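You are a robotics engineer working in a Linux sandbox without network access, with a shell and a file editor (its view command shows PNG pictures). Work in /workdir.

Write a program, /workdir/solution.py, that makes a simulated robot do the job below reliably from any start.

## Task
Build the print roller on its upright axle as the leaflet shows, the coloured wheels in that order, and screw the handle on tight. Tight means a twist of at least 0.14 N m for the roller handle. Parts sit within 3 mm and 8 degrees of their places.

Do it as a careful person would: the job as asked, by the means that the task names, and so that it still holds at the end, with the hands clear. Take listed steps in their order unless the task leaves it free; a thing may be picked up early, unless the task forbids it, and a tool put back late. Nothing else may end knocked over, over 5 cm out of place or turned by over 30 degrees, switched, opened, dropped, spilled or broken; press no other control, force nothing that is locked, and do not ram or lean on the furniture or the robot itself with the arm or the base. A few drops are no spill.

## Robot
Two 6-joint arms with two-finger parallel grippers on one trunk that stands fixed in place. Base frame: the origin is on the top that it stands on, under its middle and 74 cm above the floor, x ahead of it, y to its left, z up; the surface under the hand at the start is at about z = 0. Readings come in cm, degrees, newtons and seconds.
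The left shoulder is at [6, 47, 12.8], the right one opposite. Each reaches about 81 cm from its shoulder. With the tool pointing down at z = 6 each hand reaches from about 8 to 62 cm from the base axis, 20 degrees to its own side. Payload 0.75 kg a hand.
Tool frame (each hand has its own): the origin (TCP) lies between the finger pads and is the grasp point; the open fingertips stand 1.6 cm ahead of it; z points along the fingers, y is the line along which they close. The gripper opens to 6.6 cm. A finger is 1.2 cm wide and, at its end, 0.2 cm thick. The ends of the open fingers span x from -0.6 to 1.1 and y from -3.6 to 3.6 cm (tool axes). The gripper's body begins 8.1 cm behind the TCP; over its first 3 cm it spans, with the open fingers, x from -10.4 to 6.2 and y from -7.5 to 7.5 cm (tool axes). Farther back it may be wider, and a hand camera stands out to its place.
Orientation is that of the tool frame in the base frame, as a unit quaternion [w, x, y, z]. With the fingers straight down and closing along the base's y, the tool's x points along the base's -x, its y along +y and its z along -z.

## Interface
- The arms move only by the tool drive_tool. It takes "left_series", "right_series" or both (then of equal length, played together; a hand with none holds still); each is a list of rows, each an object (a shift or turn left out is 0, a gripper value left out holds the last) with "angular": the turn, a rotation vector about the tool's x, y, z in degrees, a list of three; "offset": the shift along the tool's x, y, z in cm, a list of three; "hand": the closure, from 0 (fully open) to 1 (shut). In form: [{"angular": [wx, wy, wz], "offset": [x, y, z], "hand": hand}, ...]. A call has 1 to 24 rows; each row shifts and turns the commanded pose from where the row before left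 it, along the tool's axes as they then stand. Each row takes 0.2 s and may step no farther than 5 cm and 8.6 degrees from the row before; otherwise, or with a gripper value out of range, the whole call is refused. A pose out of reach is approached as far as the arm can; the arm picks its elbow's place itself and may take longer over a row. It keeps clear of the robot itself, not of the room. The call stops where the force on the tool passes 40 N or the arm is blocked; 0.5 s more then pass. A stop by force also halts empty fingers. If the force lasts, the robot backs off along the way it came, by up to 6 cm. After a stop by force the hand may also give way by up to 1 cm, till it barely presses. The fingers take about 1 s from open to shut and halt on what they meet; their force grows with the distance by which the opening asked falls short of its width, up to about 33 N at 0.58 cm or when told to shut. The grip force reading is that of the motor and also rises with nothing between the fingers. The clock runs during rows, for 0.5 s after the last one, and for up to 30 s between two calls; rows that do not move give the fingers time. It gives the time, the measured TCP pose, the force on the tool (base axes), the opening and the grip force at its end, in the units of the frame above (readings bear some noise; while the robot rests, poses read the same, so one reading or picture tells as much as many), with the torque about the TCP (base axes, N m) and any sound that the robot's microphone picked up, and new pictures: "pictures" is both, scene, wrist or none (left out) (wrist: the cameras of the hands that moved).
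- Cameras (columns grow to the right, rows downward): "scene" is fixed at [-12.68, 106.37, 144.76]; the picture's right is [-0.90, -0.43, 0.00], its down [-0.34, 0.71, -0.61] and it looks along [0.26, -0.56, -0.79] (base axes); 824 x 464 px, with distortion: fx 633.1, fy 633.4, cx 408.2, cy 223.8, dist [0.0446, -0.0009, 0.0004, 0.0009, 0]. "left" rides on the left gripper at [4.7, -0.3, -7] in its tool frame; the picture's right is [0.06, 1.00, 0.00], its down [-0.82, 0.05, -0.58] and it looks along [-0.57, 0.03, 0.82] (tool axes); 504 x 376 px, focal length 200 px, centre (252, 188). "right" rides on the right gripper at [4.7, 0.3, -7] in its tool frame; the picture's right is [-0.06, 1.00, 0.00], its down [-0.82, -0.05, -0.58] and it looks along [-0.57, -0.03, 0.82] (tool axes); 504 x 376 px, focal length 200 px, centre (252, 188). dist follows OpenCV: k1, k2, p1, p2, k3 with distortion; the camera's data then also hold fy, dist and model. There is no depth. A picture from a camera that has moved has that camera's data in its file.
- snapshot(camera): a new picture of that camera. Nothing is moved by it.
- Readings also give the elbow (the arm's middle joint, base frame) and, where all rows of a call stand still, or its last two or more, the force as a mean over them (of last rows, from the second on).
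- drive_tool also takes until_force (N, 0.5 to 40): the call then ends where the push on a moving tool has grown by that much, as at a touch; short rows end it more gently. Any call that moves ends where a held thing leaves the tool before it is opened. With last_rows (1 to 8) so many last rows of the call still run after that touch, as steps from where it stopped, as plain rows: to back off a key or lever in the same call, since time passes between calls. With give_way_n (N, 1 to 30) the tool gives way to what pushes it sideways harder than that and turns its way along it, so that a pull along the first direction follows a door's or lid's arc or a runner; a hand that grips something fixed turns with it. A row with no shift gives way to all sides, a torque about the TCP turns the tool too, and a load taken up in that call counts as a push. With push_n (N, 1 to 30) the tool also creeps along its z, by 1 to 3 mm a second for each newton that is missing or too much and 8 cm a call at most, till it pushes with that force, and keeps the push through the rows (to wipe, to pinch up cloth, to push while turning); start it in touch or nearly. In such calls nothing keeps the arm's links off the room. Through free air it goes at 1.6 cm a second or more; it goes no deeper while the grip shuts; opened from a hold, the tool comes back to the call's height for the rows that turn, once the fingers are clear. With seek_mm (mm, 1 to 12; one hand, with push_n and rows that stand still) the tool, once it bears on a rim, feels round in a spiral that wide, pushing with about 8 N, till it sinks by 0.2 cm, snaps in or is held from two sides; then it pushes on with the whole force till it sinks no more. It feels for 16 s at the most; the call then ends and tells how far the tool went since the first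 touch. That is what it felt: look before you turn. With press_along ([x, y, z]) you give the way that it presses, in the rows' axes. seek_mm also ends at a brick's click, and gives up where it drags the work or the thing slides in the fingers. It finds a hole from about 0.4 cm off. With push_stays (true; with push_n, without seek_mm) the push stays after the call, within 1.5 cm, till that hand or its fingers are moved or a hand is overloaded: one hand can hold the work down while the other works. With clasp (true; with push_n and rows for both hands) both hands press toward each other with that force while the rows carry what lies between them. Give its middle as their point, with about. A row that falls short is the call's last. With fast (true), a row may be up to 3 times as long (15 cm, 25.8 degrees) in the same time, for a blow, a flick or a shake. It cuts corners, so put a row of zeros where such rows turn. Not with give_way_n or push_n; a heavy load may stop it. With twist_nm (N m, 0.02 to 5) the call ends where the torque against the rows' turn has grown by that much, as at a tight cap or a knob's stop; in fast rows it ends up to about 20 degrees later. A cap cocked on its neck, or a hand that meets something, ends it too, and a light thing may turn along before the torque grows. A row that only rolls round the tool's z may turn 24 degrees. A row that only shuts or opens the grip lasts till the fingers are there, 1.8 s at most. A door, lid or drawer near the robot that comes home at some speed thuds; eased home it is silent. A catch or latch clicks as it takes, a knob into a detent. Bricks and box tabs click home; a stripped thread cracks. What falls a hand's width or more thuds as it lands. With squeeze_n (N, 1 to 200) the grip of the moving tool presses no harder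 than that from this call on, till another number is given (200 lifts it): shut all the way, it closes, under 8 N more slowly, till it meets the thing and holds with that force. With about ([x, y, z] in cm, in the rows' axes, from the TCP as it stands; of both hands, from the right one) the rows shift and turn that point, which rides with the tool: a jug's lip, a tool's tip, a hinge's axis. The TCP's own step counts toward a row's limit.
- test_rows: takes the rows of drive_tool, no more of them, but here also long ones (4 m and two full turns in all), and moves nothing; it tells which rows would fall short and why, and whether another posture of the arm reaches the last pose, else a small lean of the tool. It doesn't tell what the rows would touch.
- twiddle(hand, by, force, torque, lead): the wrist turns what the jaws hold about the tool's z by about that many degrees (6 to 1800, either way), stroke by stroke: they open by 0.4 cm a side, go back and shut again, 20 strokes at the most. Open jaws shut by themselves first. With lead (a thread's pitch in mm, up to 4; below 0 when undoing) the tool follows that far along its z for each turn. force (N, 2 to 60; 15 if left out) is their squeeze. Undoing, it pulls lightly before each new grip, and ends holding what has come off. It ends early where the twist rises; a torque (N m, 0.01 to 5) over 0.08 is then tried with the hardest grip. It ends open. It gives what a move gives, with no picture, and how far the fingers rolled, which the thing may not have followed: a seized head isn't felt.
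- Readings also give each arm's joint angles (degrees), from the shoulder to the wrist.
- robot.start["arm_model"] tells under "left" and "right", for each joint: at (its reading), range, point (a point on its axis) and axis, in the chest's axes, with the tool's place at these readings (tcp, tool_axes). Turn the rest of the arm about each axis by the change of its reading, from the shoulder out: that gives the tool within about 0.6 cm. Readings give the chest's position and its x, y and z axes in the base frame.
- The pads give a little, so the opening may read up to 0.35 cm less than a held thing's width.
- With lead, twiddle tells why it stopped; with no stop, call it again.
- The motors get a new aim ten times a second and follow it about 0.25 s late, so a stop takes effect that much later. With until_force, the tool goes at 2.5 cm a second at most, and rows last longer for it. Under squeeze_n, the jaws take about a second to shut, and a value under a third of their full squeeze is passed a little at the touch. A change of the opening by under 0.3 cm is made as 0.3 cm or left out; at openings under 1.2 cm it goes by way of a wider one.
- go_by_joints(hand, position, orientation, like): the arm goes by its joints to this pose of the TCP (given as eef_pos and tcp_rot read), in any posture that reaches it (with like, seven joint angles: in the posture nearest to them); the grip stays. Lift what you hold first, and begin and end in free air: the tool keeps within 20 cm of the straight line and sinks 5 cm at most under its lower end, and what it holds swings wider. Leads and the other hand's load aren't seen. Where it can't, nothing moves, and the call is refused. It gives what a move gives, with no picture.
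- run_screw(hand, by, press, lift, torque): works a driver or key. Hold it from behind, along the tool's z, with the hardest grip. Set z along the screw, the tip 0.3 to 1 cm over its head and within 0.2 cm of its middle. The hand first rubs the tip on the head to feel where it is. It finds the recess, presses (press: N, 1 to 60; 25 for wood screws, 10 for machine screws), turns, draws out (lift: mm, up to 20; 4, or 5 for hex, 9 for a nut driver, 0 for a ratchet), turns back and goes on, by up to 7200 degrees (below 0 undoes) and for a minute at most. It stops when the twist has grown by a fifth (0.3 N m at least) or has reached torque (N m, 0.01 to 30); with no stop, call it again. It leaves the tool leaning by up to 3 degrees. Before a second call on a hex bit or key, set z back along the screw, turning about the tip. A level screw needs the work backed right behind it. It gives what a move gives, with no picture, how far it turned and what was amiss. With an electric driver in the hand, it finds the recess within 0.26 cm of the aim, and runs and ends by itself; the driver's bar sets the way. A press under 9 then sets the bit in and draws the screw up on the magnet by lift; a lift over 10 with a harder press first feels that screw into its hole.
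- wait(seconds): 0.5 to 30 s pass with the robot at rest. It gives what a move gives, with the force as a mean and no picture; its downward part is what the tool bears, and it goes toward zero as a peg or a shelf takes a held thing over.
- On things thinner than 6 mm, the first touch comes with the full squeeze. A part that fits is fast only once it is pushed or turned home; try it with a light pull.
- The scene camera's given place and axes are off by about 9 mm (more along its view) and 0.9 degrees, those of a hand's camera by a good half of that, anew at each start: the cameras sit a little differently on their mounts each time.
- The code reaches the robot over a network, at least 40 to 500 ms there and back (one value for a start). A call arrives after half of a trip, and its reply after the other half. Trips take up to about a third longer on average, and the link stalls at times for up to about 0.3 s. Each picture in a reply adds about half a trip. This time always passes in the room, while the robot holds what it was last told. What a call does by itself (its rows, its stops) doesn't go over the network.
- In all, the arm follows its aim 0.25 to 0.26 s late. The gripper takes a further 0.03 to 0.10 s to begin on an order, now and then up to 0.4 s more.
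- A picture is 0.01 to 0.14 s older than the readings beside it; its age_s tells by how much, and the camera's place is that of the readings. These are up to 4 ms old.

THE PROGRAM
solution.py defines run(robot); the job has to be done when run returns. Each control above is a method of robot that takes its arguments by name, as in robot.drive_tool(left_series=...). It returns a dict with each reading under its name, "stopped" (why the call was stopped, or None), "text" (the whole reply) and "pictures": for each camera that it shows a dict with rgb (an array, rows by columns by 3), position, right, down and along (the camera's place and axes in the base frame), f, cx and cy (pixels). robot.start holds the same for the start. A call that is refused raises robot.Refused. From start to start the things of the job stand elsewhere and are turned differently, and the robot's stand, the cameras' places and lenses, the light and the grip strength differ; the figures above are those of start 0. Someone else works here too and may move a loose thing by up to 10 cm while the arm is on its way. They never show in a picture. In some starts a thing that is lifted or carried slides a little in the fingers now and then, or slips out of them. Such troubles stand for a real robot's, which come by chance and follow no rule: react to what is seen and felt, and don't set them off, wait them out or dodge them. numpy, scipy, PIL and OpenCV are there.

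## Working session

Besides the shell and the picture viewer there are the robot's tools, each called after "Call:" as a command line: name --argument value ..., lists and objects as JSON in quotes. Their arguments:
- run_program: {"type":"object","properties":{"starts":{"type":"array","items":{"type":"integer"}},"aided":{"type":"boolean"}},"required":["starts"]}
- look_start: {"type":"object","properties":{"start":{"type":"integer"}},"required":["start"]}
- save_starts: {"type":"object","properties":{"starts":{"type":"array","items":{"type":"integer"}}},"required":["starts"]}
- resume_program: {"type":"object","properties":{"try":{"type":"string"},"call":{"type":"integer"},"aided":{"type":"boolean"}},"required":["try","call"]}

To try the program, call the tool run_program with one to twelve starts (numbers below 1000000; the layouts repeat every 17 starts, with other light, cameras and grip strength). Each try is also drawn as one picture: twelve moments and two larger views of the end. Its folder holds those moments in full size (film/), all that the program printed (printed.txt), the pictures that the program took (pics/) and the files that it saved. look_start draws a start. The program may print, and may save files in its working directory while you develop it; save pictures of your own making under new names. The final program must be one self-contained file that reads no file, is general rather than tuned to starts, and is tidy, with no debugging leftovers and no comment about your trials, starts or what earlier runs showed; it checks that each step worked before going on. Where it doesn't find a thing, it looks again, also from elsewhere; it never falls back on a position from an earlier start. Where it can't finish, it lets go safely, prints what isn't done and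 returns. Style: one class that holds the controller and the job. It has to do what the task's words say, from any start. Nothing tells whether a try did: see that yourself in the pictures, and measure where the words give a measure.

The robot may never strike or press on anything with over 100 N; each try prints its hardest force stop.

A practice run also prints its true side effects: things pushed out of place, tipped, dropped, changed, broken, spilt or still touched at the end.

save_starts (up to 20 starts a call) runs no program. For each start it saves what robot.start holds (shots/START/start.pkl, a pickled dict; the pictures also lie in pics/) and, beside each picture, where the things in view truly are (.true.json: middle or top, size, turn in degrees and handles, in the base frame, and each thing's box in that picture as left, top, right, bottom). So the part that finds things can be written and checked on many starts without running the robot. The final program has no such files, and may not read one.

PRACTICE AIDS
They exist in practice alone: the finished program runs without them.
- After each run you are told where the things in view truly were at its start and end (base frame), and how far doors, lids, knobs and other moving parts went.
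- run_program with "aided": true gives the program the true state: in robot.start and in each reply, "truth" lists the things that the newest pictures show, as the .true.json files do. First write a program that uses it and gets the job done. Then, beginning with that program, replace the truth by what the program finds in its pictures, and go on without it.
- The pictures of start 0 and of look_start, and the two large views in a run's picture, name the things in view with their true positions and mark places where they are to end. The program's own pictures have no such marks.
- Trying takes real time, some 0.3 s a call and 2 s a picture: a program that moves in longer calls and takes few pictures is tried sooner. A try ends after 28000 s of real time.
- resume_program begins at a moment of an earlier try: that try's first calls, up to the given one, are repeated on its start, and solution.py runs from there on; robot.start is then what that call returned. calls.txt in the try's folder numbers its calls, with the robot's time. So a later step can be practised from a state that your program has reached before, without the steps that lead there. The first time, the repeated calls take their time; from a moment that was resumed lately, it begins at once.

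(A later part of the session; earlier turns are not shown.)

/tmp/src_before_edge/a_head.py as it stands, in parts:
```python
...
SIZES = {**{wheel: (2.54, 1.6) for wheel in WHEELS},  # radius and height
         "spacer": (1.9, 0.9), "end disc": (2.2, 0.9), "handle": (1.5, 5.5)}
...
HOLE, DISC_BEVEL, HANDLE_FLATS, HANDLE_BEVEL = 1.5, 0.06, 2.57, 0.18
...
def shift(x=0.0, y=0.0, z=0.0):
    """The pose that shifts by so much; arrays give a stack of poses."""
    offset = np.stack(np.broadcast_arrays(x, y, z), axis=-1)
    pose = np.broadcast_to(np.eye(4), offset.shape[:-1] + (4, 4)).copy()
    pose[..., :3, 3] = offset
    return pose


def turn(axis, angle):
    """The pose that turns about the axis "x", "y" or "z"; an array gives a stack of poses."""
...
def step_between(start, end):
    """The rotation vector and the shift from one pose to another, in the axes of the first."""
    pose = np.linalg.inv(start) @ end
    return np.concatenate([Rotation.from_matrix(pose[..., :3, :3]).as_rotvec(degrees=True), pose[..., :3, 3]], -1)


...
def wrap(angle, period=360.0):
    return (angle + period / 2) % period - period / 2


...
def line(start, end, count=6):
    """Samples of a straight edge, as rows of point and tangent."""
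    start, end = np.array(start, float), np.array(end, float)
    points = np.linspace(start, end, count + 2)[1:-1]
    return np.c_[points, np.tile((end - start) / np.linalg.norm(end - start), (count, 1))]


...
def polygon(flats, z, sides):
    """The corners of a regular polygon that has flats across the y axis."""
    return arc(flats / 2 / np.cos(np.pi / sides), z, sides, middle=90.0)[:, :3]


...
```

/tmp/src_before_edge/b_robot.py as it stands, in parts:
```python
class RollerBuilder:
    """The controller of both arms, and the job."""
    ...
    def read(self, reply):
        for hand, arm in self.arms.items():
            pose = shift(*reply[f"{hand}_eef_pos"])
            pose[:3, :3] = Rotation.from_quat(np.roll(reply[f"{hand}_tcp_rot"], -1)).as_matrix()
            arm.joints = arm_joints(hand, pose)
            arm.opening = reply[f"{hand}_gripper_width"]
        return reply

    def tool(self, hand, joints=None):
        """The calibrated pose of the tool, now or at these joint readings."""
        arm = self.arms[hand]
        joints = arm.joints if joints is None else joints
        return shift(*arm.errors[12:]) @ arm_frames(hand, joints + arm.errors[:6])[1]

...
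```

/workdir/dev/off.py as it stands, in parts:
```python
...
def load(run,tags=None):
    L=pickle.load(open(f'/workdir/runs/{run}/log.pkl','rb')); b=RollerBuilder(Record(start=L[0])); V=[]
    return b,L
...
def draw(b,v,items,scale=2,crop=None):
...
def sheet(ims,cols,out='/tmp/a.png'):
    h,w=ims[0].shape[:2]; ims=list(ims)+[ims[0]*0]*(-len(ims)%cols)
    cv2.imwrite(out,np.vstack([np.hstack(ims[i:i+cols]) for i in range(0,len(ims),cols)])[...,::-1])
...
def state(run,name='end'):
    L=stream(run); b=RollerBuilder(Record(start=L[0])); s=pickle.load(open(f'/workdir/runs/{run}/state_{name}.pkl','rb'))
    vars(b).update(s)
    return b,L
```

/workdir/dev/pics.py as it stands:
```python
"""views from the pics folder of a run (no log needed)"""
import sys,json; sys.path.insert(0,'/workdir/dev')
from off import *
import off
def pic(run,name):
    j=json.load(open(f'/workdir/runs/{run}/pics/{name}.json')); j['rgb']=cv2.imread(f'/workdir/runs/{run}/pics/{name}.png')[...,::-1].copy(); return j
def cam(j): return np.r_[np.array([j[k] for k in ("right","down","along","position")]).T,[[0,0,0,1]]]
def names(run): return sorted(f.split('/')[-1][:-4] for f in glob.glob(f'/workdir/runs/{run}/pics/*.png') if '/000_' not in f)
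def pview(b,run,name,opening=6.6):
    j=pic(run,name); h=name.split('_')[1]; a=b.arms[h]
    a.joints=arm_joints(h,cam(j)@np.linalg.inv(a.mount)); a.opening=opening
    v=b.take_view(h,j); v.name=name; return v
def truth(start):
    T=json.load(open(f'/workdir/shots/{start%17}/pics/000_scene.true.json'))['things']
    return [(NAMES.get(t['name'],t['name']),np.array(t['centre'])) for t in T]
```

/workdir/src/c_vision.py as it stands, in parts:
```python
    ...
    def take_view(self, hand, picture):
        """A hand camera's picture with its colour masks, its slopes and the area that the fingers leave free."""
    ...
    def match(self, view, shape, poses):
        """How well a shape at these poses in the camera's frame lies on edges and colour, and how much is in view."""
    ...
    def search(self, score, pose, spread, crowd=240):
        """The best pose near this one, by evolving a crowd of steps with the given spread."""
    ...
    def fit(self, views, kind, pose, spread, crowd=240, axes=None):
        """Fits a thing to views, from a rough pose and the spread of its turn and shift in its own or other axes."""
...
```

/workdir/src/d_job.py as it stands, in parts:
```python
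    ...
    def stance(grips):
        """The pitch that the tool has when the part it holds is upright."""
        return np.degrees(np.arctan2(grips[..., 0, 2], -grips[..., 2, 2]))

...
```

View /tmp/a.png

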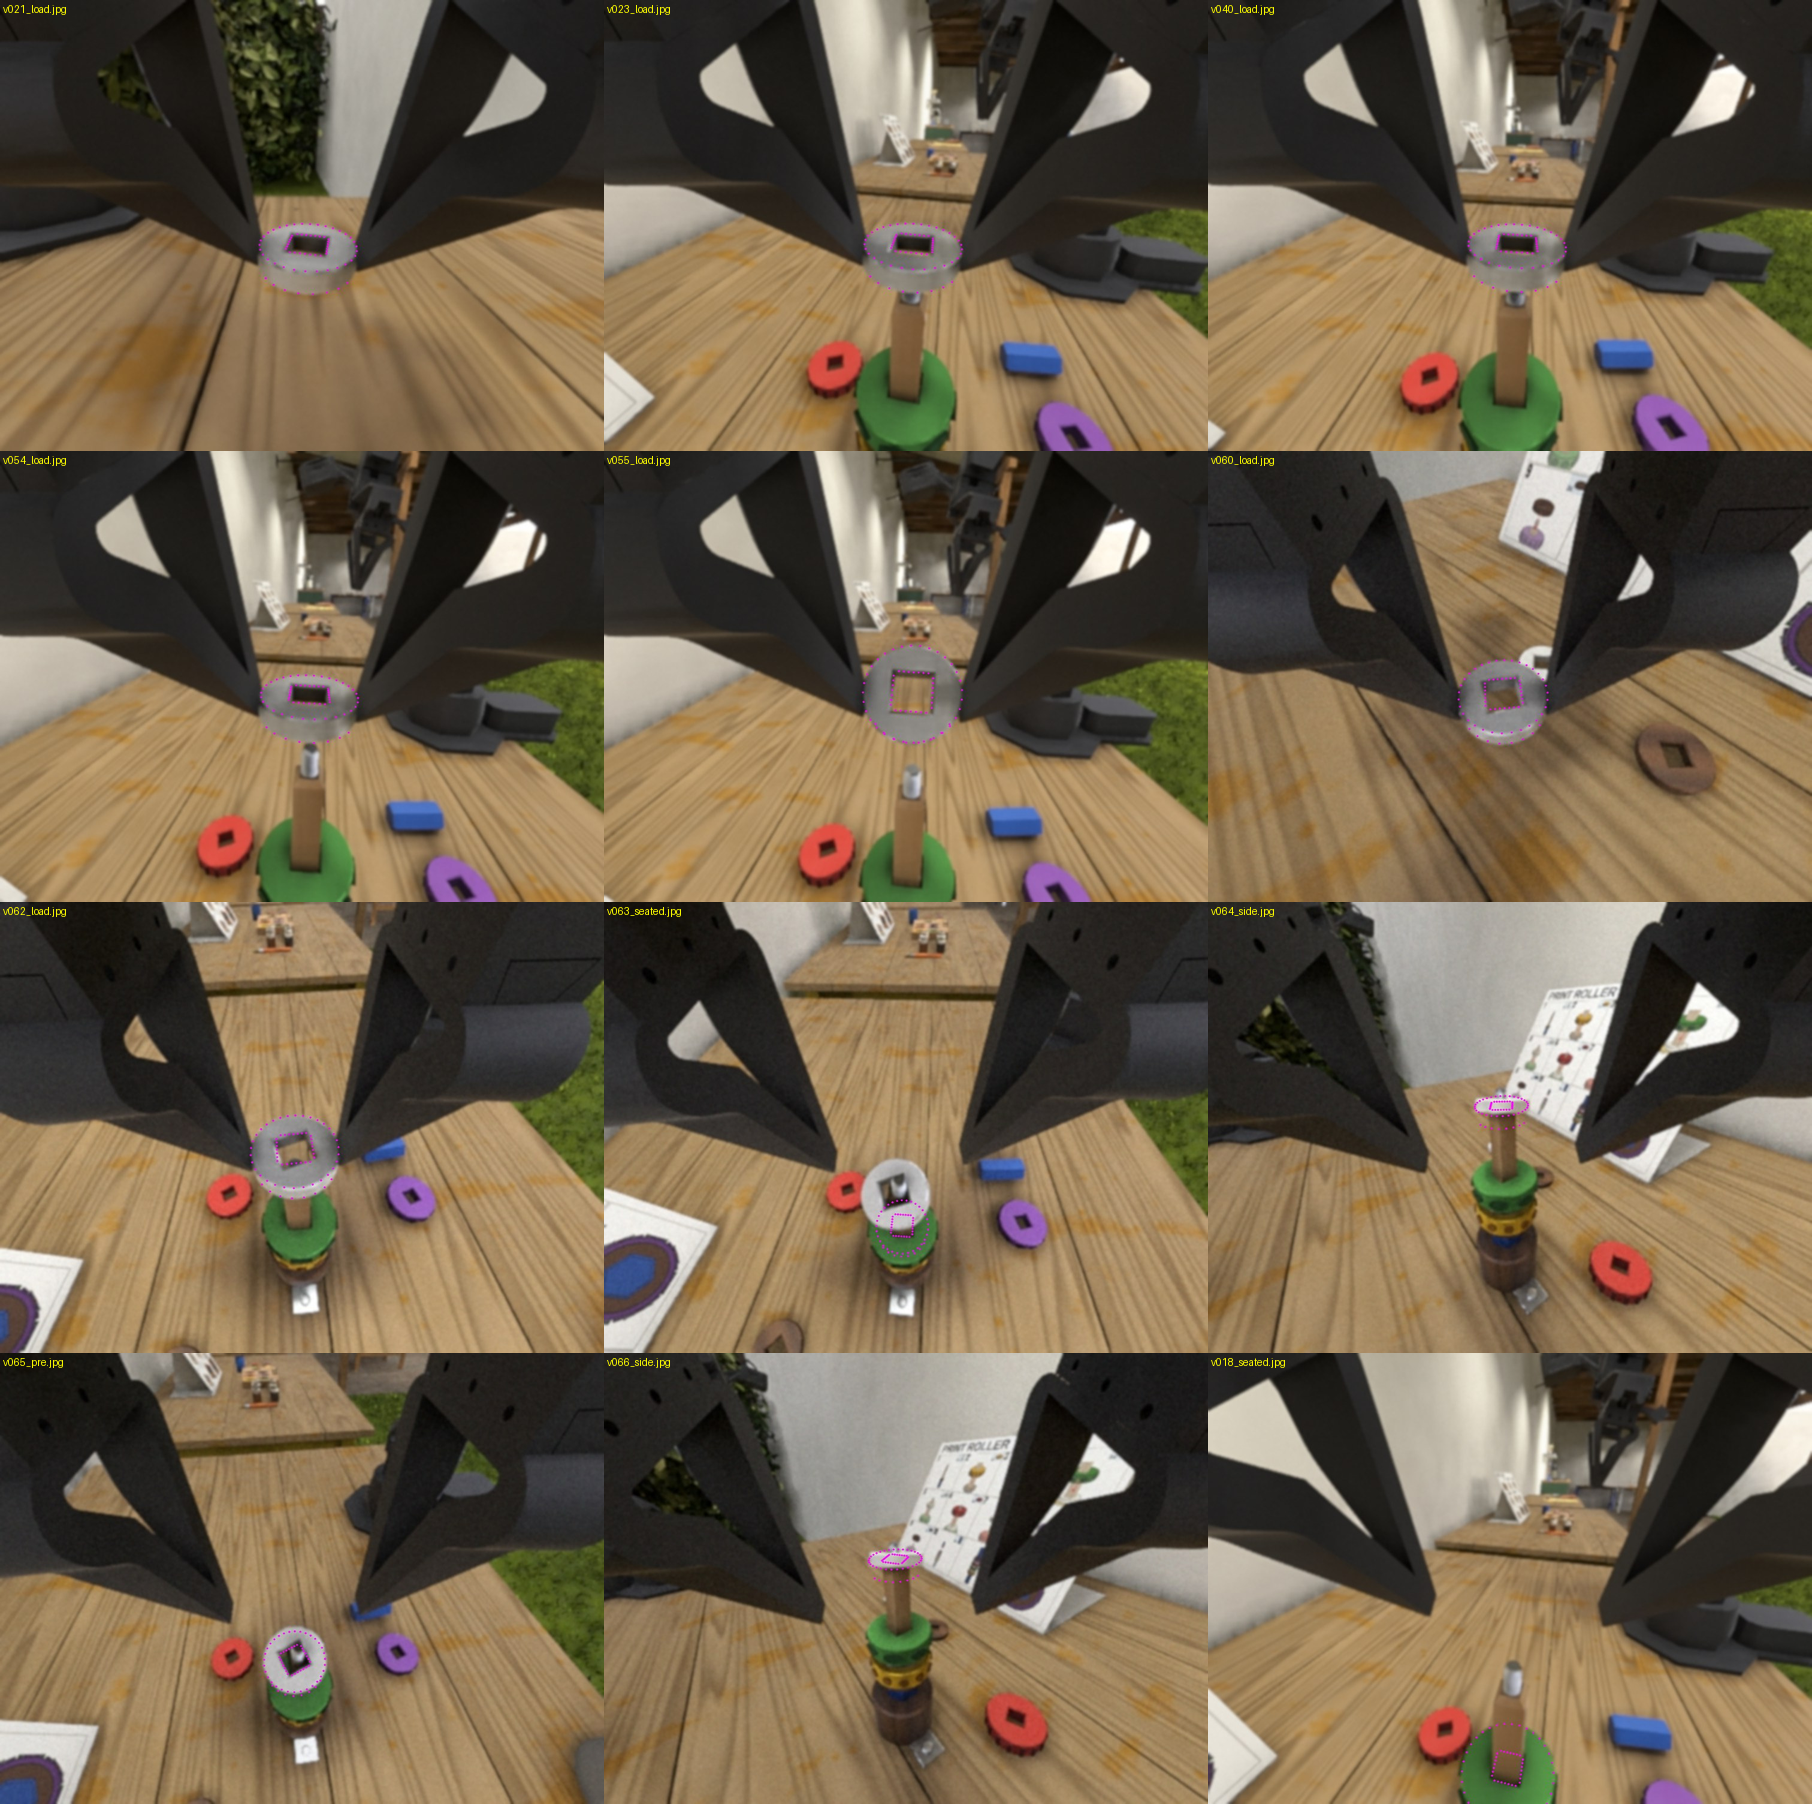

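```bash
cd /workdir; sed -n '/^\[128\]/,/^\[166\]/p' runs/033_start301/out.txt | cut -c1-200; python - <<'E'
import cv2, numpy as np
R='runs/033_start301/'
ims=[cv2.imread(R+f)[330:530,400:600] for f in ('v060_load.jpg','v061_load.jpg','v062_load.jpg')]
ims+=[cv2.imread(R+'v063_seated.jpg')[390:590,390:590]]
cv2.imwrite('/tmp/a.png', np.hstack([cv2.resize(i,None,fx=2.2,fy=2.2,interpolation=cv2.INTER_CUBIC) for i in ims]))
E
```

```text
[128]    follow left 7 t 294.7 miss [ 0.05  0.56 -0.27 -0.1   0.1   0.27] xyz [ 0.04 -0.05 -0.23] F [0.2, -0.5, -2.8] w 3.63 course [1 0 0 0 1 1]
[128] load 0.66 0.94 1.0 change [0.14 0.11 2.73 0.03 0.02 0.03]
[128] mounting 0.55 -31.01 [0.18 0.01 1.43]
[132]    follow left 52 t 307.3 miss [-0.12 -0.35  0.47  0.24 -0.13 -0.32] xyz [-0.09  0.07  0.07] F [-4.3, 7.8, -2.4] w 3.65 course [0 1 0 1 1 0]
[132] load 0.61 0.94 1.0 change [ 0.27  0.69  1.12  0.   -0.04  0.04]
[133]    follow left 5 t 309.0 miss [-0.02 -0.33 -0.84  0.29  0.75 -0.14] xyz [0.   0.12 0.79] F [4.7, -9.8, 3.3] w 3.65 course [1 0 1 0 0 1]
[133] lower 18.9 0.0 [0.01 0.11 0.79]
[134]       nudge [ 0.05 -0.11  0.78 -0.18 -0.45  0.08] [-0.02  0.04 -0.33] [1 1 1 0 0 1]
[135]       nudge [ 0.03  0.27 -0.45  0.06  0.5   0.08] [ 0.02  0.04 -0.08] [1 1 0 1 1 1]
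[137] load 0.6 0.94 1.0 change [ 0.13  0.29  1.1   0.01  0.01 -0.  ]
[138]    follow left 7 t 314.0 miss [-0.12 -0.23 -0.62  0.4   0.35 -0.37] xyz [-0.01 -0.01  0.6 ] F [4.2, -8.4, 1.7] w 3.65 course [1 0 1 0 0 1]
[138] lower 17.45 0.0 [ 0.   -0.02  0.6 ]
[139]    follow left 6 t 315.7 miss [-0.04  0.15 -0.2   0.05 -0.11  0.04] xyz [ 0.02 -0.09 -0.01] F [-4.0, 7.5, -3.6] w 3.65 course [1 1 0 0 1 0]
[139] lower 19.2 0.0 [ 0.03 -0.1  -0.01]
[140]    follow left 2 t 316.7 miss [-0.02  0.4  -1.22  0.24  0.63 -0.21] xyz [ 0.09 -0.08  0.27] F [2.0, -3.1, -0.9] w 3.65 course [0 0 1 1 0 0]
[140] lower 18.9 0.0 [ 0.09 -0.08  0.27]
[141]       nudge [-0.06 -0.12 -0.53  0.22  0.22 -0.19] [ 0.01 -0.03  0.45] [0 0 1 0 0 1]
[142]       nudge [-0.05 -0.23  0.16 -0.13 -0.14  0.31] [-0.1  -0.02  0.18] [0 0 1 0 0 1]
[143]       nudge [-0.27  0.65 -0.68  0.05 -0.7  -0.44] [-0.05 -0.51 -0.13] [0 1 0 0 0 0]
[144]       nudge [ 0.17 -0.46 -0.24 -0.22  0.28  0.41] [0.05 0.12 0.64] [1 0 1 0 1 1]
[145]       nudge [ 0.08 -0.22  0.85 -0.09 -0.29  0.21] [ 0.    0.13 -0.29] [0 1 1 1 0 0]
[146]       nudge [-0.05  0.06  0.65  0.13 -0.38 -0.09] [-0.01  0.02 -0.46] [0 1 0 1 1 0]
[148] load 0.63 0.94 1.0 change [ 0.06  0.04  0.29 -0.   -0.    0.  ]
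[149]    follow left 5 t 325.1 miss [ 0.04  0.11 -1.2   0.15  0.64 -0.02] xyz [ 0.1  -0.05  0.59] F [3.8, -9.7, 2.5] w 3.65 course [1 0 1 0 0 1]
[149] lower 17.45 0.0 [ 0.11 -0.06  0.59]
[150]    follow left 6 t 326.9 miss [-0.03  0.18 -0.08  0.12 -0.07  0.03] xyz [ 0.03 -0.05 -0.15] F [-4.3, 8.2, -3.1] w 3.65 course [0 1 0 1 1 0]
[150] lower 19.2 0.0 [ 0.03 -0.05 -0.15]
[151]    follow left 2 t 327.9 miss [ 0.04  0.2  -0.33  0.1   0.07  0.14] xyz [ 0.1  -0.03 -0.01] F [-3.5, 7.5, -3.8] w 3.65 course [1 1 0 0 1 1]
[151] lower 18.9 0.0 [ 0.11 -0.03 -0.01]
[153] load 0.6 0.94 1.0 change [ 0.07  0.1   0.57  0.    0.01 -0.01]
[154]    follow left 7 t 330.8 miss [ 0.06 -0.25 -0.85  0.3   0.45 -0.39] xyz [0.15 0.04 0.77] F [4.7, -7.7, 1.9] w 3.65 course [1 0 1 0 0 1]
[154] lower 17.45 0.0 [0.16 0.03 0.77]
[155]    follow left 5 t 332.4 miss [-0.11  0.52 -0.79  0.31  0.35 -0.23] xyz [ 0.02 -0.12 -0.11] F [-4.2, 7.3, -2.8] w 3.65 course [0 1 0 1 1 0]
[155] lower 19.2 0.0 [ 0.02 -0.11 -0.12]
[156]    follow left 2 t 333.4 miss [ 0.08 -0.14 -0.74  0.14  0.39  0.08] xyz [0.11 0.04 0.59] F [4.1, -9.1, 1.7] w 3.65 course [1 0 1 0 0 1]
[156] lower 18.9 0.0 [0.12 0.03 0.59]
[157]       nudge [ 0.12  0.37 -0.28 -0.17  0.09  0.23] [ 0.1  -0.04 -0.22] [1 1 1 0 0 1]
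[158]       nudge [ 0.12 -0.46  0.45  0.27 -0.09 -0.13] [0.16 0.2  0.19] [1 0 1 1 0 0]
[159]       nudge [ 0.11  0.19 -0.64  0.15  0.13 -0.31] [ 0.21 -0.04  0.2 ] [1 1 0 0 0 0]
[160]       nudge [ 0.09 -0.76  0.12 -0.09 -0.53  0.34] [ 0.1  -0.02  0.86] [1 0 1 0 0 1]
[161]       nudge [ 0.14 -0.16  0.26 -0.26  0.07  0.19] [0.02 0.11 0.01] [1 1 1 0 1 0]
[163] load 0.63 0.94 1.0 change [-0.09  0.08 -0.81  0.01 -0.   -0.01]
[164]    follow left 7 t 341.3 miss [-0.02 -0.47 -0.24  0.1   0.08  0.11] xyz [-0.01  0.02  0.66] F [5.2, -8.2, 2.7] w 3.65 course [0 0 1 1 0 0]
[164] lower 17.45 0.0 [0.   0.01 0.67]
[165]    follow left 6 t 343.1 miss [-0.05 -0.22  0.84  0.1  -0.76  0.05] xyz [ 0.01 -0.04 -0.2 ] F [-3.4, 7.5, -3.1] w 3.65 course [0 1 0 1 1 0]
[165] lower 19.2 0.0 [ 0.01 -0.04 -0.2 ]
[166]    follow left 2 t 344.1 miss [-0.04 -1.37  1.61  0.05 -0.7   0.24] xyz [-0.15  0.27  0.51] F [5.0, -9.1, 3.2] w 3.65 course [1 0 1 0 0 1]
```

View /tmp/a.png

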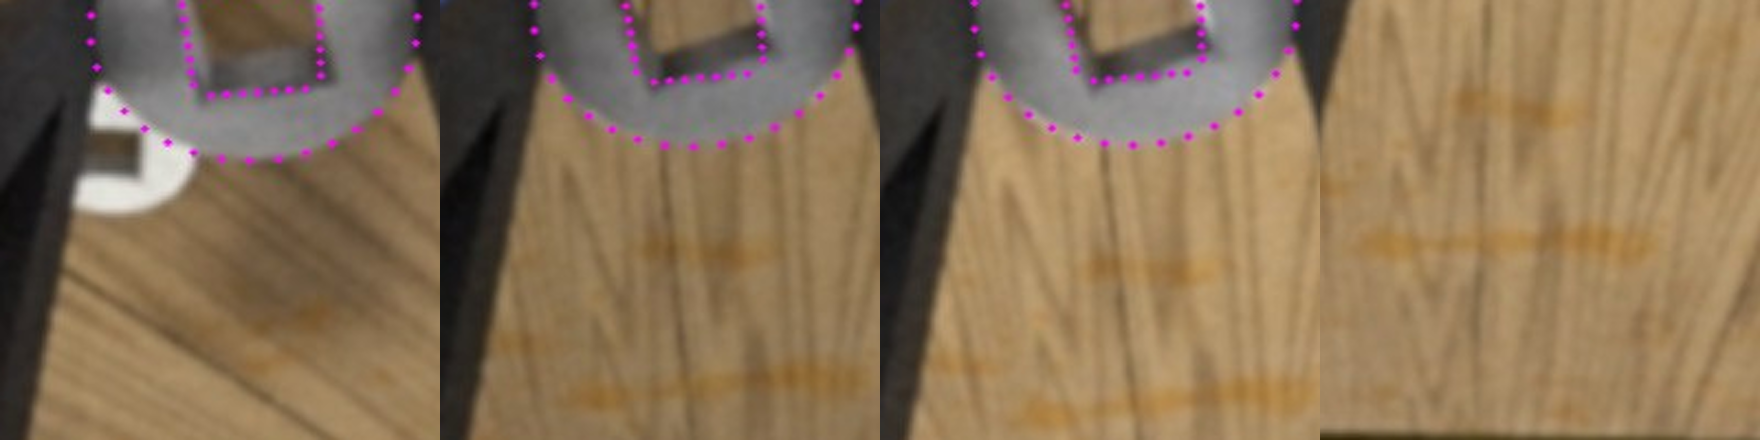

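```bash
cd /workdir; cat dev/mont.py; cat dev/off.py; python - <<'E'
import cv2, numpy as np
R='runs/033_start301/'
print(cv2.imread(R+'v060_load.jpg').shape)
ims=[cv2.imread(R+f)[230:430,400:600] for f in ('v059_pre.jpg','v060_load.jpg','v061_load.jpg','v062_load.jpg')]
cv2.imwrite('/tmp/a.png', np.hstack([cv2.resize(i,None,fx=2.2,fy=2.2,interpolation=cv2.INTER_CUBIC) for i in ims]))
E
```

```text
import sys
from PIL import Image, ImageDraw
def mont(files,out,cols=3,scale=1,rot=True):
    ims=[]
    for f in files:
        im=Image.open(f).convert('RGB')
        if rot and 'scene' not in f: im=im.rotate(180)
        im=im.resize((int(im.width*scale),int(im.height*scale)),Image.LANCZOS)
        ImageDraw.Draw(im).text((3,3),f.split('/')[-1],fill=(255,255,0))
        ims.append(im)
    w=max(i.width for i in ims);h=max(i.height for i in ims)
    M=Image.new('RGB',(w*cols,h*((len(ims)+cols-1)//cols)))
    for i,im in enumerate(ims): M.paste(im,((i%cols)*w,(i//cols)*h))
    M.save(out)
if __name__=='__main__':
    mont(sys.argv[4:],sys.argv[1],int(sys.argv[2]),float(sys.argv[3]))
"""offline helpers"""
import pickle,time,sys,glob
say=show=lambda *a:None
exec(''.join(open(f).read() for f in sorted(glob.glob('/workdir/src/[a-y]_*.py'))))
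np.set_printoptions(precision=2,suppress=True,linewidth=190)
NAMES={'dot print wheel':'yellow wheel','leaf print wheel':'green wheel','bar print wheel':'red wheel','diamond print wheel':'purple wheel','roller handle':'handle'}
def load(run,tags=None):
    L=pickle.load(open(f'/workdir/runs/{run}/log.pkl','rb')); b=RollerBuilder(Record(start=L[0])); V=[]
    return b,L
def view(b,o,h):
    b.read(o); return b.take_view(h,o['pictures'][h])
def draw(b,v,items,scale=2,crop=None):
    im=cv2.resize(np.clip(v.rgb,0,255).astype(np.uint8),None,fx=scale,fy=scale,interpolation=cv2.INTER_CUBIC)
    pts=[]
    for c in cv2.findContours(v.free,cv2.RETR_LIST,cv2.CHAIN_APPROX_SIMPLE)[0]: cv2.polylines(im,[np.int32((c+.5)*scale)],True,(90,90,255),1)
    for kind,pose in items:
        sh=b.shape(kind,(np.linalg.inv(pose)@b.camera(v))[:3,3])
        for P,col in ((sh.edges,(255,0,255)),(sh.inside,(0,255,0)),(sh.outside,(0,255,255))):
            if len(P):
                uv=(b.project(v,place(pose,P[:,:3]))+.5)*scale-.5
                if P is sh.edges: pts.append(uv)
                for p in np.clip(uv,-99,9999): cv2.circle(im,tuple(np.int32(p*16).tolist()),14,col,-1,cv2.LINE_AA,4)
    if crop:
        c=np.vstack(pts); c=(c.min(0)+c.max(0))/2; im=cv2.getRectSubPix(im,(crop,crop),(float(round(c[0]))+.5,float(round(c[1]))+.5))
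    return im[::-1,::-1]
def sheet(ims,cols,out='/tmp/a.png'):
    h,w=ims[0].shape[:2]; ims=list(ims)+[ims[0]*0]*(-len(ims)%cols)
    cv2.imwrite(out,np.vstack([np.hstack(ims[i:i+cols]) for i in range(0,len(ims),cols)])[...,::-1])
def stream(run):
    L=[]
    with open(f'/workdir/runs/{run}/log.pkl','rb') as f:
        while True:
            try: L.append(pickle.load(f))
            except EOFError: return L
def state(run,name='end'):
    L=stream(run); b=RollerBuilder(Record(start=L[0])); s=pickle.load(open(f'/workdir/runs/{run}/state_{name}.pkl','rb'))
    vars(b).update(s)
    return b,L
(752, 1008, 3)
```

View /tmp/a.png

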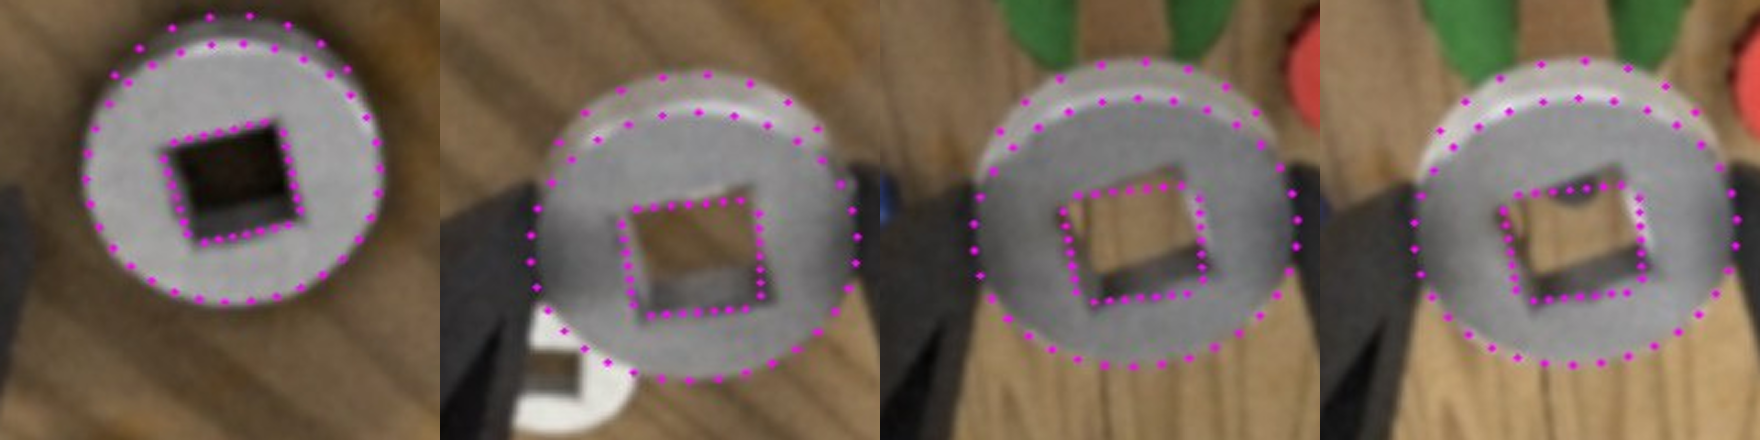

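```bash
cd /workdir; grep -E "^\[(41[2-9]|420)\]" runs/033_start301/out.txt | cut -c1-200; cat > /tmp/st.py <<'E'
import glob,re,numpy as np
rows=[]
for f in sorted(glob.glob('runs/02[3-9]_*/out.txt')+glob.glob('runs/03*/out.txt')):
    L=open(f).read().split('\n'); kind=None; prev=''
    for l in L:
        m=re.search(r'TAKE (.*?) \[',l)
        if m: kind=m.group(1)
        m=re.match(r'\[(\d+)\] lower ([\d.]+) ([-\d.]+) \[(.*)\]',l)
        if m:
            F=re.search(r'F \[(.*?)\]',prev)
            rows.append((f.split('/')[1],int(m.group(1)),kind,float(m.group(2)),float(m.group(3)),float(m.group(4).split()[2]),float(F.group(1).split(',')[2]) if F else 0))
        prev=l
import collections
for lev in (18.9,17.9,17.45,15.7):
  for k in ('disc','end disc','handle'):
    r=[x for x in rows if x[3]==lev and x[0]!='033_start301' and (x[2]==k or k=='disc' and x[2] not in('end disc','handle'))]
    if r:
        z=np.array([x[5] for x in r]); print(lev,k,len(r),np.histogram(z,np.arange(-.6,1.7,.1))[0])
print(np.arange(-.6,1.7,.1).round(1))
print(collections.Counter(x[4] for x in rows if x[3]==15.7))
for x in rows:
    if x[3]==15.7 and x[2]!='end disc' and (x[5]>.4 or x[4]): print(x)
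E
python /tmp/st.py
```

```text
[412]    follow right 4 t 653.2 miss [-0.02 -0.02  0.05  0.09  0.02 -0.19] xyz [-0.03 -0.01 -0.01] F [3.7, 4.6, 2.1] w 3.63 course [1 0 1 0 0 1]
[412] lower 18.9 0.0 [-0.03 -0.01 -0.01]
[414] load 0.6 0.94 1.0 change [ 0.43  0.02 -0.18 -0.   -0.01 -0.03]
[415]    follow right 7 t 656.2 miss [-0.1  -0.08  0.06  0.3   0.09 -0.13] xyz [-0.06 -0.03  0.03] F [0.3, -0.2, 1.6] w 3.63 course [1 1 1 0 0 1]
[415] lower 17.45 0.0 [-0.07 -0.03  0.03]
[416]    follow right 9 t 658.6 miss [-0.07 -0.52 -0.64  0.34  0.17 -0.2 ] xyz [0.02 0.15 0.71] F [1.3, 2.3, 16.2] w 3.63 course [1 1 1 0 0 1]
[416] lower 15.7 0 [0.03 0.18 0.71]
[417]    follow right 7 t 660.5 miss [-0.05 -0.51 -0.53  0.09  0.22  0.19] xyz [0.05 0.06 0.65] F [2.4, 2.5, 16.9] w 3.63 course [1 1 1 0 0 0]
[417] lower 15.7 5 [0.06 0.08 0.65]
[418]    follow right 11 t 663.3 miss [-0.22 -0.64 -0.19  0.33  0.08 -0.23] xyz [ 0.04 -0.04  0.58] F [-2.4, -4.0, 3.6] w 3.63 course [0 1 0 1 1 1]
[418] lower 15.7 -5 [ 0.04 -0.02  0.58]
[419]    follow right 17 t 667.3 miss [-0.07 -0.41 -0.35  0.17  0.18  0.54] xyz [0.02 0.04 0.49] F [0.2, -0.4, 13.0] w 3.65 course [1 1 1 0 0 0]
[419] lower 15.7 10 [0.02 0.05 0.49]
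[420]    follow right 10 t 669.9 miss [-0.02 -0.6  -0.2  -0.12 -0.25 -0.41] xyz [0.14 0.11 0.55] F [0.7, -1.2, 9.0] w 2.29 course [1 1 1 0 0 0]
[420] lower 11.3 10 [0.15 0.13 0.55]
18.9 disc 210 [ 0  0  2 10 22 50 74 38 10  1  0  0  1  1  0  1  0  0  0  0  0  0]
18.9 end disc 27 [0 0 0 1 2 7 5 9 1 1 1 0 0 0 0 0 0 0 0 0 0 0]
18.9 handle 73 [ 0  0  0  2  5 19 19 17  7  3  1  0  0  0  0  0  0  0  0  0  0  0]
17.9 handle 73 [ 0  0  0  1  6  5  6  7  2  9 30  7  0  0  0  0  0  0  0  0  0  0]
17.45 disc 209 [ 1  0  0  7 21 49 63 36 11  8  3  1  2  0  1  0  6  0  0  0  0  0]
17.45 end disc 27 [0 1 0 0 2 5 7 8 4 0 0 0 0 0 0 0 0 0 0 0 0 0]
17.45 handle 26 [ 0  0  0  0  0  0  0  2 21  3  0  0  0  0  0  0  0  0  0  0  0  0]
15.7 disc 211 [ 0  0  2  4 20 44 62 38 14  7  4  4  1  0  2  2  5  1  1  0  0  0]
15.7 end disc 35 [ 0  0  0  0  0  0  0  0  2  9 14  1  2  4  3  0  0  0  0  0  0  0]
[-0.6 -0.5 -0.4 -0.3 -0.2 -0.1 -0.   0.1  0.2  0.3  0.4  0.5  0.6  0.7
  0.8  0.9  1.   1.1  1.2  1.3  1.4  1.5  1.6]
Counter({0.0: 231, 5.0: 13, -5.0: 9, 10.0: 3, -10.0: 2})
('024_start11', 124, 'spacer', 15.7, 0.0, 0.92, 5.1)
('024_start11', 125, 'spacer', 15.7, 5.0, 0.91, 5.3)
('024_start11', 126, 'spacer', 15.7, -5.0, 0.06, -3.2)
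('024_start11', 170, 'spacer', 15.7, 0.0, 1.25, 10.3)
('024_start11', 171, 'spacer', 15.7, 5.0, 0.45, 0.0)
('024_start28', 182, 'spacer', 15.7, 0.0, 1.13, 5.8)
('024_start28', 183, 'spacer', 15.7, 5.0, 1.09, 5.3)
('024_start28', 184, 'spacer', 15.7, -5.0, 1.04, 4.4)
('024_start28', 185, 'spacer', 15.7, 10.0, 1.01, 0.0)
('024_start28', 186, 'spacer', 15.7, -10.0, 0.46, 0.6)
('025_start21', 138, 'spacer', 15.7, 0.0, 0.52, 1.1)
('025_start45', 128, 'spacer', 15.7, 0.0, 0.52, 1.7)
('026_start0', 326, 'red wheel', 15.7, 0.0, 0.44, 1.6)
('026_start0', 364, 'spacer', 15.7, 0.0, 0.52, 1.3)
('026_start2', 177, 'spacer', 15.7, 0.0, 0.85, 11.2)
('026_start2', 178, 'spacer', 15.7, 5.0, 0.86, 12.3)
('026_start2', 179, 'spacer', 15.7, -5.0, 0.05, -1.1)
('033_start300', 145, 'red wheel', 15.7, 0.0, 1.05, 5.0)
('033_start300', 146, 'red wheel', 15.7, 5.0, 1.05, 14.0)
('033_start300', 147, 'red wheel', 15.7, -5.0, 0.0, 0.1)
('033_start301', 381, 'spacer', 15.7, 0.0, 1.44, 13.0)
('033_start301', 382, 'spacer', 15.7, 5.0, 1.48, 1.8)
('033_start301', 383, 'spacer', 15.7, -5.0, 1.45, 6.3)
('033_start301', 384, 'spacer', 15.7, 10.0, 1.64, -0.8)
('033_start301', 385, 'spacer', 15.7, -10.0, 1.47, 6.4)
('033_start301', 416, 'spacer', 15.7, 0.0, 0.71, 16.2)
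('033_start301', 417, 'spacer', 15.7, 5.0, 0.65, 16.9)
('033_start301', 418, 'spacer', 15.7, -5.0, 0.58, 3.6)
('033_start301', 419, 'spacer', 15.7, 10.0, 0.49, 13.0)
('033_start303', 187, 'spacer', 15.7, 0.0, 0.63, 1.2)
('033_start303', 188, 'spacer', 15.7, 5.0, 0.38, 3.9)
('033_start308', 90, 'yellow wheel', 15.7, 0.0, 0.45, 1.8)
('033_start308', 187, 'red wheel', 15.7, 0.0, 0.52, 1.5)
```

```bash
cd /workdir; ls dev; cat dev/dataset.py; cat dev/ed.py; cat dev/resume.py; ls runs/*/log.pkl | wc -l; du -sh runs; df -h . | tail -1
```

```text
build.sh
cal.py
cal2.py
cal_003_start0.pkl
cal_003_start8.pkl
col.py
cover.py
cover2.py
dataset.py
dataset0.pkl
dataset1.pkl
dims.py
dims2.py
drops.py
e1.py
e2.py
e3.py
ed.py
err_003_start0.pkl
err_003_start8.pkl
fdir.py
fing.py
fr.py
kin.py
lib0.py
mk.sh
mont.py
off.py
out.sh
pics.py
probe.py
reach.py
rep.sh
replay.py
replayall.sh
resume.py
survey_only.py
surveytest.py
tc_002_start0.pkl
tc_003_start0.pkl
tc_003_start8.pkl
tc_004_start0.pkl
v1.py
"""dataset.py: calibrations of the survey views of every start number that has them"""
import sys,os; sys.path.insert(0,'/workdir/dev')
from pics import *
START=pickle.load(open('/workdir/shots/0/start.pkl','rb'))
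def runs():
    best={}
    for d in sorted(glob.glob('/workdir/runs/0*_start*')):
        r=d.split('/')[-1]; n=int(r[:3]); s=int(r.split('start')[1])
        if n<18 or r=='028_start103' or not os.path.isdir(d+'/pics'): continue
        N=names(r)
        if len(N)>=14 and open(d+'/calls.txt').readline().startswith('1 0.') and int(N[0][:3])<12: best[s]=r
    return best
def survey_views(b,run):
    N=names(run); hands=[n.split('_')[1] for n in N]
    k=hands.index('right'); e=k
    while e<len(N) and hands[e]=='right' and e-k<7: e+=1
    return [pview(b,run,n) for n in N[:e]]
def fresh(): return RollerBuilder(Record(start=START))
if __name__=='__main__':
    part=int(sys.argv[1]); out={}
    for s,run in list(runs().items())[part::2]:
        b=fresh(); V=survey_views(b,run); b.calibrate_roughly(V)
        T=truth(s); P=[]
        b.leaflet=b.find_leaflet(V)
        for kind,count in STOCK.items():
            for p in b.find(V,kind)[:count]:
                if min(np.linalg.norm(c[:2]-p.pose[:2,3]) for k,c in T if k==kind)<2: P.append(p)
        for p in P:
            for v in vars(p).pop('views')[:9]: b.sight(v,p)
        b.calibrate()
        for k,c in T:
            if k in STOCK and not any(p.kind==k and np.linalg.norm(c[:2]-p.pose[:2,3])<2 for p in P):
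                print(run,'missing',k); P.append(Record(kind=k,pose=shift(*c)))
        print(run,len(V),len(P),b.leaflet is not None,flush=True)
        out[s]=dict(run=run,errors={h:b.arms[h].errors for h in HANDS},parts=[(p.kind,p.pose) for p in P],leaflet=b.leaflet)
    pickle.dump(out,open(f'/workdir/dev/dataset{part}.pkl','wb'))
def data():
    D={}
    for f in sorted(glob.glob('/workdir/dev/dataset?.pkl')): D.update(pickle.load(open(f,'rb')))
    return D
def loaded(d):
    b=fresh()
    for h in HANDS: b.arms[h].errors=d['errors'][h]
    b.leaflet=d['leaflet']
    return b,survey_views(b,d['run'])
def sub(f, a, b):
    f='/workdir/src/'+{'A':'a_head','B':'b_robot','C':'c_vision','D':'d_job','Z':'z_dev'}[f]+'.py'
    s=open(f).read(); assert s.count(a)==1, (f, a, s.count(a)); open(f,'w').write(s.replace(a,b))
def between(f, a, b, new):
    f='/workdir/src/'+{'A':'a_head','B':'b_robot','C':'c_vision','D':'d_job','Z':'z_dev'}[f]+'.py'
    s=open(f).read(); assert s.count(a)==1, (f, a, s.count(a)); i=s.index(a); j=s.index(b,i); open(f,'w').write(s[:i]+new+s[j:])
"""resume.py RUN STATE jobfile: builds a dev solution that restores the state and runs job(b) of jobfile"""
import sys,base64,pickle,subprocess
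run,name,job=sys.argv[1:4]
raw=open(f'/workdir/runs/{run}/state_{name}.pkl','rb').read()
n=pickle.loads(raw)['n']
open('/tmp/extra.py','w').write(open(job).read().replace('def job(b)','def _job(b)')+f'''
def _init(b, robot):
    import base64
    b.robot = robot; b.random = np.random.default_rng(1); b.sightings = []; b.last_seen = {{}}
    s = pickle.loads(base64.b64decode({base64.b64encode(raw)!r}))
    _count[1] = s.pop('n')
    vars(b).update(s)
RollerBuilder.__init__ = _init
job = _job
''')
subprocess.run(['/workdir/dev/build.sh','/tmp/extra.py']); print('resume at call',n)
97
8.3G	runs
/dev/vda        252G  9.8G   72G  13% /
```

```bash
cd /workdir; cat > dev/held.py <<'E'
"""held.py part: collects the held-disc views (picture, hand, joints, rough grip)"""
import sys,re; sys.path.insert(0,'/workdir/dev')
from off import *
out=[]
for f in sorted(glob.glob('/workdir/runs/02[4-9]_*/state_end.pkl')+glob.glob('/workdir/runs/03*/state_end.pkl')):
    run=f.split('/')[-2]
    try: b,L=state(run)
    except Exception as e: print(run,e); continue
    byn={o.get('n'):o for o in L}
    group=None; kind=None
    for l in open(f'/workdir/runs/{run}/out.txt'):
        m=re.match(r'\[(\d+)\] TAKE (.*?) \[.*?\] (left|right)',l)
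        if m: kind,hand=m.group(2),m.group(3); group=dict(run=run,kind=kind,hand=hand,views=[],errors=b.arms[hand].errors,mount=b.arms[hand].mount,grip=None); out.append(group)
        m=re.match(r'\[(\d+)\] mounting (\S+) (\S+) \[(.*)\]',l)
        if m and group and group['grip'] is None: group['grip']=(float(m.group(3)),[float(x) for x in m.group(4).split()])
        m=re.match(r'\[(\d+)\] load ',l)
        if m and group and len(group['views'])<3:
            o=byn[int(m.group(1))]; p=o['pictures'][hand]
            if f'{hand}_eef_pos' not in o: o=dict(byn[int(m.group(1))-1])
            group['views'].append((int(m.group(1)),{k:v for k,v in o.items() if k not in('pictures','args','text')},dict(p,rgb=cv2.imencode('.png',p['rgb'])[1])))
out=[g for g in out if g['kind']!='handle' and g['grip'] and g['views']]
pickle.dump(out,open('/tmp/held.pkl','wb')); print(len(out),Counter(g['kind'] for g in out))
E
python dev/held.py; ls -la /tmp/held.pkl
```

```text
030_start3 'left'
031_start3 'left'
032_start3 'left'
266 Counter({'spacer': 101, 'green wheel': 38, 'end disc': 37, 'yellow wheel': 32, 'red wheel': 31, 'purple wheel': 27})
-rw-r--r-- 1 agent agent 222983624 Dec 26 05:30 /tmp/held.pkl
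```

```bash
cd /workdir; cat > dev/heldeval.py <<'E'
import sys; sys.path.insert(0,'/workdir/dev')
from off import *
G=pickle.load(open('/tmp/held.pkl','rb')); START=pickle.load(open('/workdir/shots/0/start.pkl','rb'))
old=RollerBuilder.shape
def new(kind,eye):
    s=old(kind,eye); h=SIZES[kind][1]; top=np.copysign(h/2,eye[2])
    c=polygon(HOLE,-top*(1-DISC_BEVEL/h),4); e=np.vstack([line(c[i-1],c[i],7) for i in range(4)])
    cross=e[:,:2]+(eye[:2]-e[:,:2])*h/abs(eye[2]+top)
    s.edges=np.r_[s.edges,e[abs(cross).max(1)<HOLE/2-0.05]]
    return s
def setup(g):
    b=RollerBuilder(Record(start=START)); a=b.arms[g['hand']]; a.errors=g['errors']; a.mount=g['mount']; return b
def getview(b,g,k):
    n,o,p=g['views'][k]; b.read(o); v=b.take_view(g['hand'],dict(p,rgb=cv2.imdecode(p['rgb'],1))); v.unhidden=np.full_like(v.free,255); return v
def guess(b,g,v,t):
    st,pos=g['grip']; return b.tool(g['hand'],v.joints)@shift(*pos)@turn('y',180-st)@turn('z',t)
if __name__=='__main__':
    part=int(sys.argv[1]); res=[]
    for gi,g in list(enumerate(G))[part::2]:
        if g['kind'] not in('spacer','end disc') and gi%3: continue
        b=setup(g); R={}
        for k in range(len(g['views'])):
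            v=getview(b,g,k)
            for name,sh in (('old',old),('new',new)):
                b.shape=sh
                F=[b.fit([v],g['kind'],guess(b,g,v,t),(1,1,4,.1,.1,.1)) for t in range(0,90,10)]
                T=[wrap(step_between(guess(b,g,v,0),f.pose)[2],90) for f in F]
                i=int(np.argmax([f.score for f in F]))
                rival=max(f.score for f,t in zip(F,T) if abs(wrap(t-T[i],90))>6)
                R.setdefault(name,[]).append((T[i],F[i].edges,F[i].score-rival))
        res.append((gi,g['run'],g['kind'],g['grip'][0],R))
    pickle.dump(res,open(f'/tmp/heldres{part}.pkl','wb'))
E
python - <<'E'
import sys; sys.path.insert(0,'/workdir/dev')
from heldeval import *
ims=[]
for g in G[1:60:5]:
    b=setup(g); v=getview(b,g,1); b.shape=new
    t=time.time(); F=max((b.fit([v],g['kind'],guess(b,g,v,t),(1,1,4,.1,.1,.1)) for t in range(0,90,10)),key=lambda f:f.score); print(time.time()-t,F.edges,b.stance(np.linalg.inv(b.tool(g['hand'],v.joints))@F.pose),g['grip'][0])
    ims.append(draw(b,v,[(g['kind'],F.pose)],3,400))
sheet(ims,4)
E
```

```text
0.760953426361084 0.6876985734434404 -12.871515746460656 -12.67
0.7082350254058838 0.7411498579034825 -21.33946180124749 -22.45
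0.8625185489654541 0.6315778345720631 -20.64433880342664 -21.13
0.8897287845611572 0.5854281202265278 -22.01274750055027 -22.62
0.9743638038635254 0.6424408299778885 -3.153038673318755 -3.38
0.9398672580718994 0.6907346288685652 -4.42297485774804 -4.11
0.7869679927825928 0.6966325656997907 -21.82515730823705 -21.0
0.8985311985015869 0.6421050218420423 -4.5476259063450755 -4.67
0.882622480392456 0.6711125117888083 -3.1185357445739745 -4.09
0.8433196544647217 0.6183397793570773 -40.59972122781121 -40.36
0.922156572341919 0.6517646878607126 -2.7828858751441987 -3.36
0.965238094329834 0.7085144567218391 -3.694958619937186 -4.45
```

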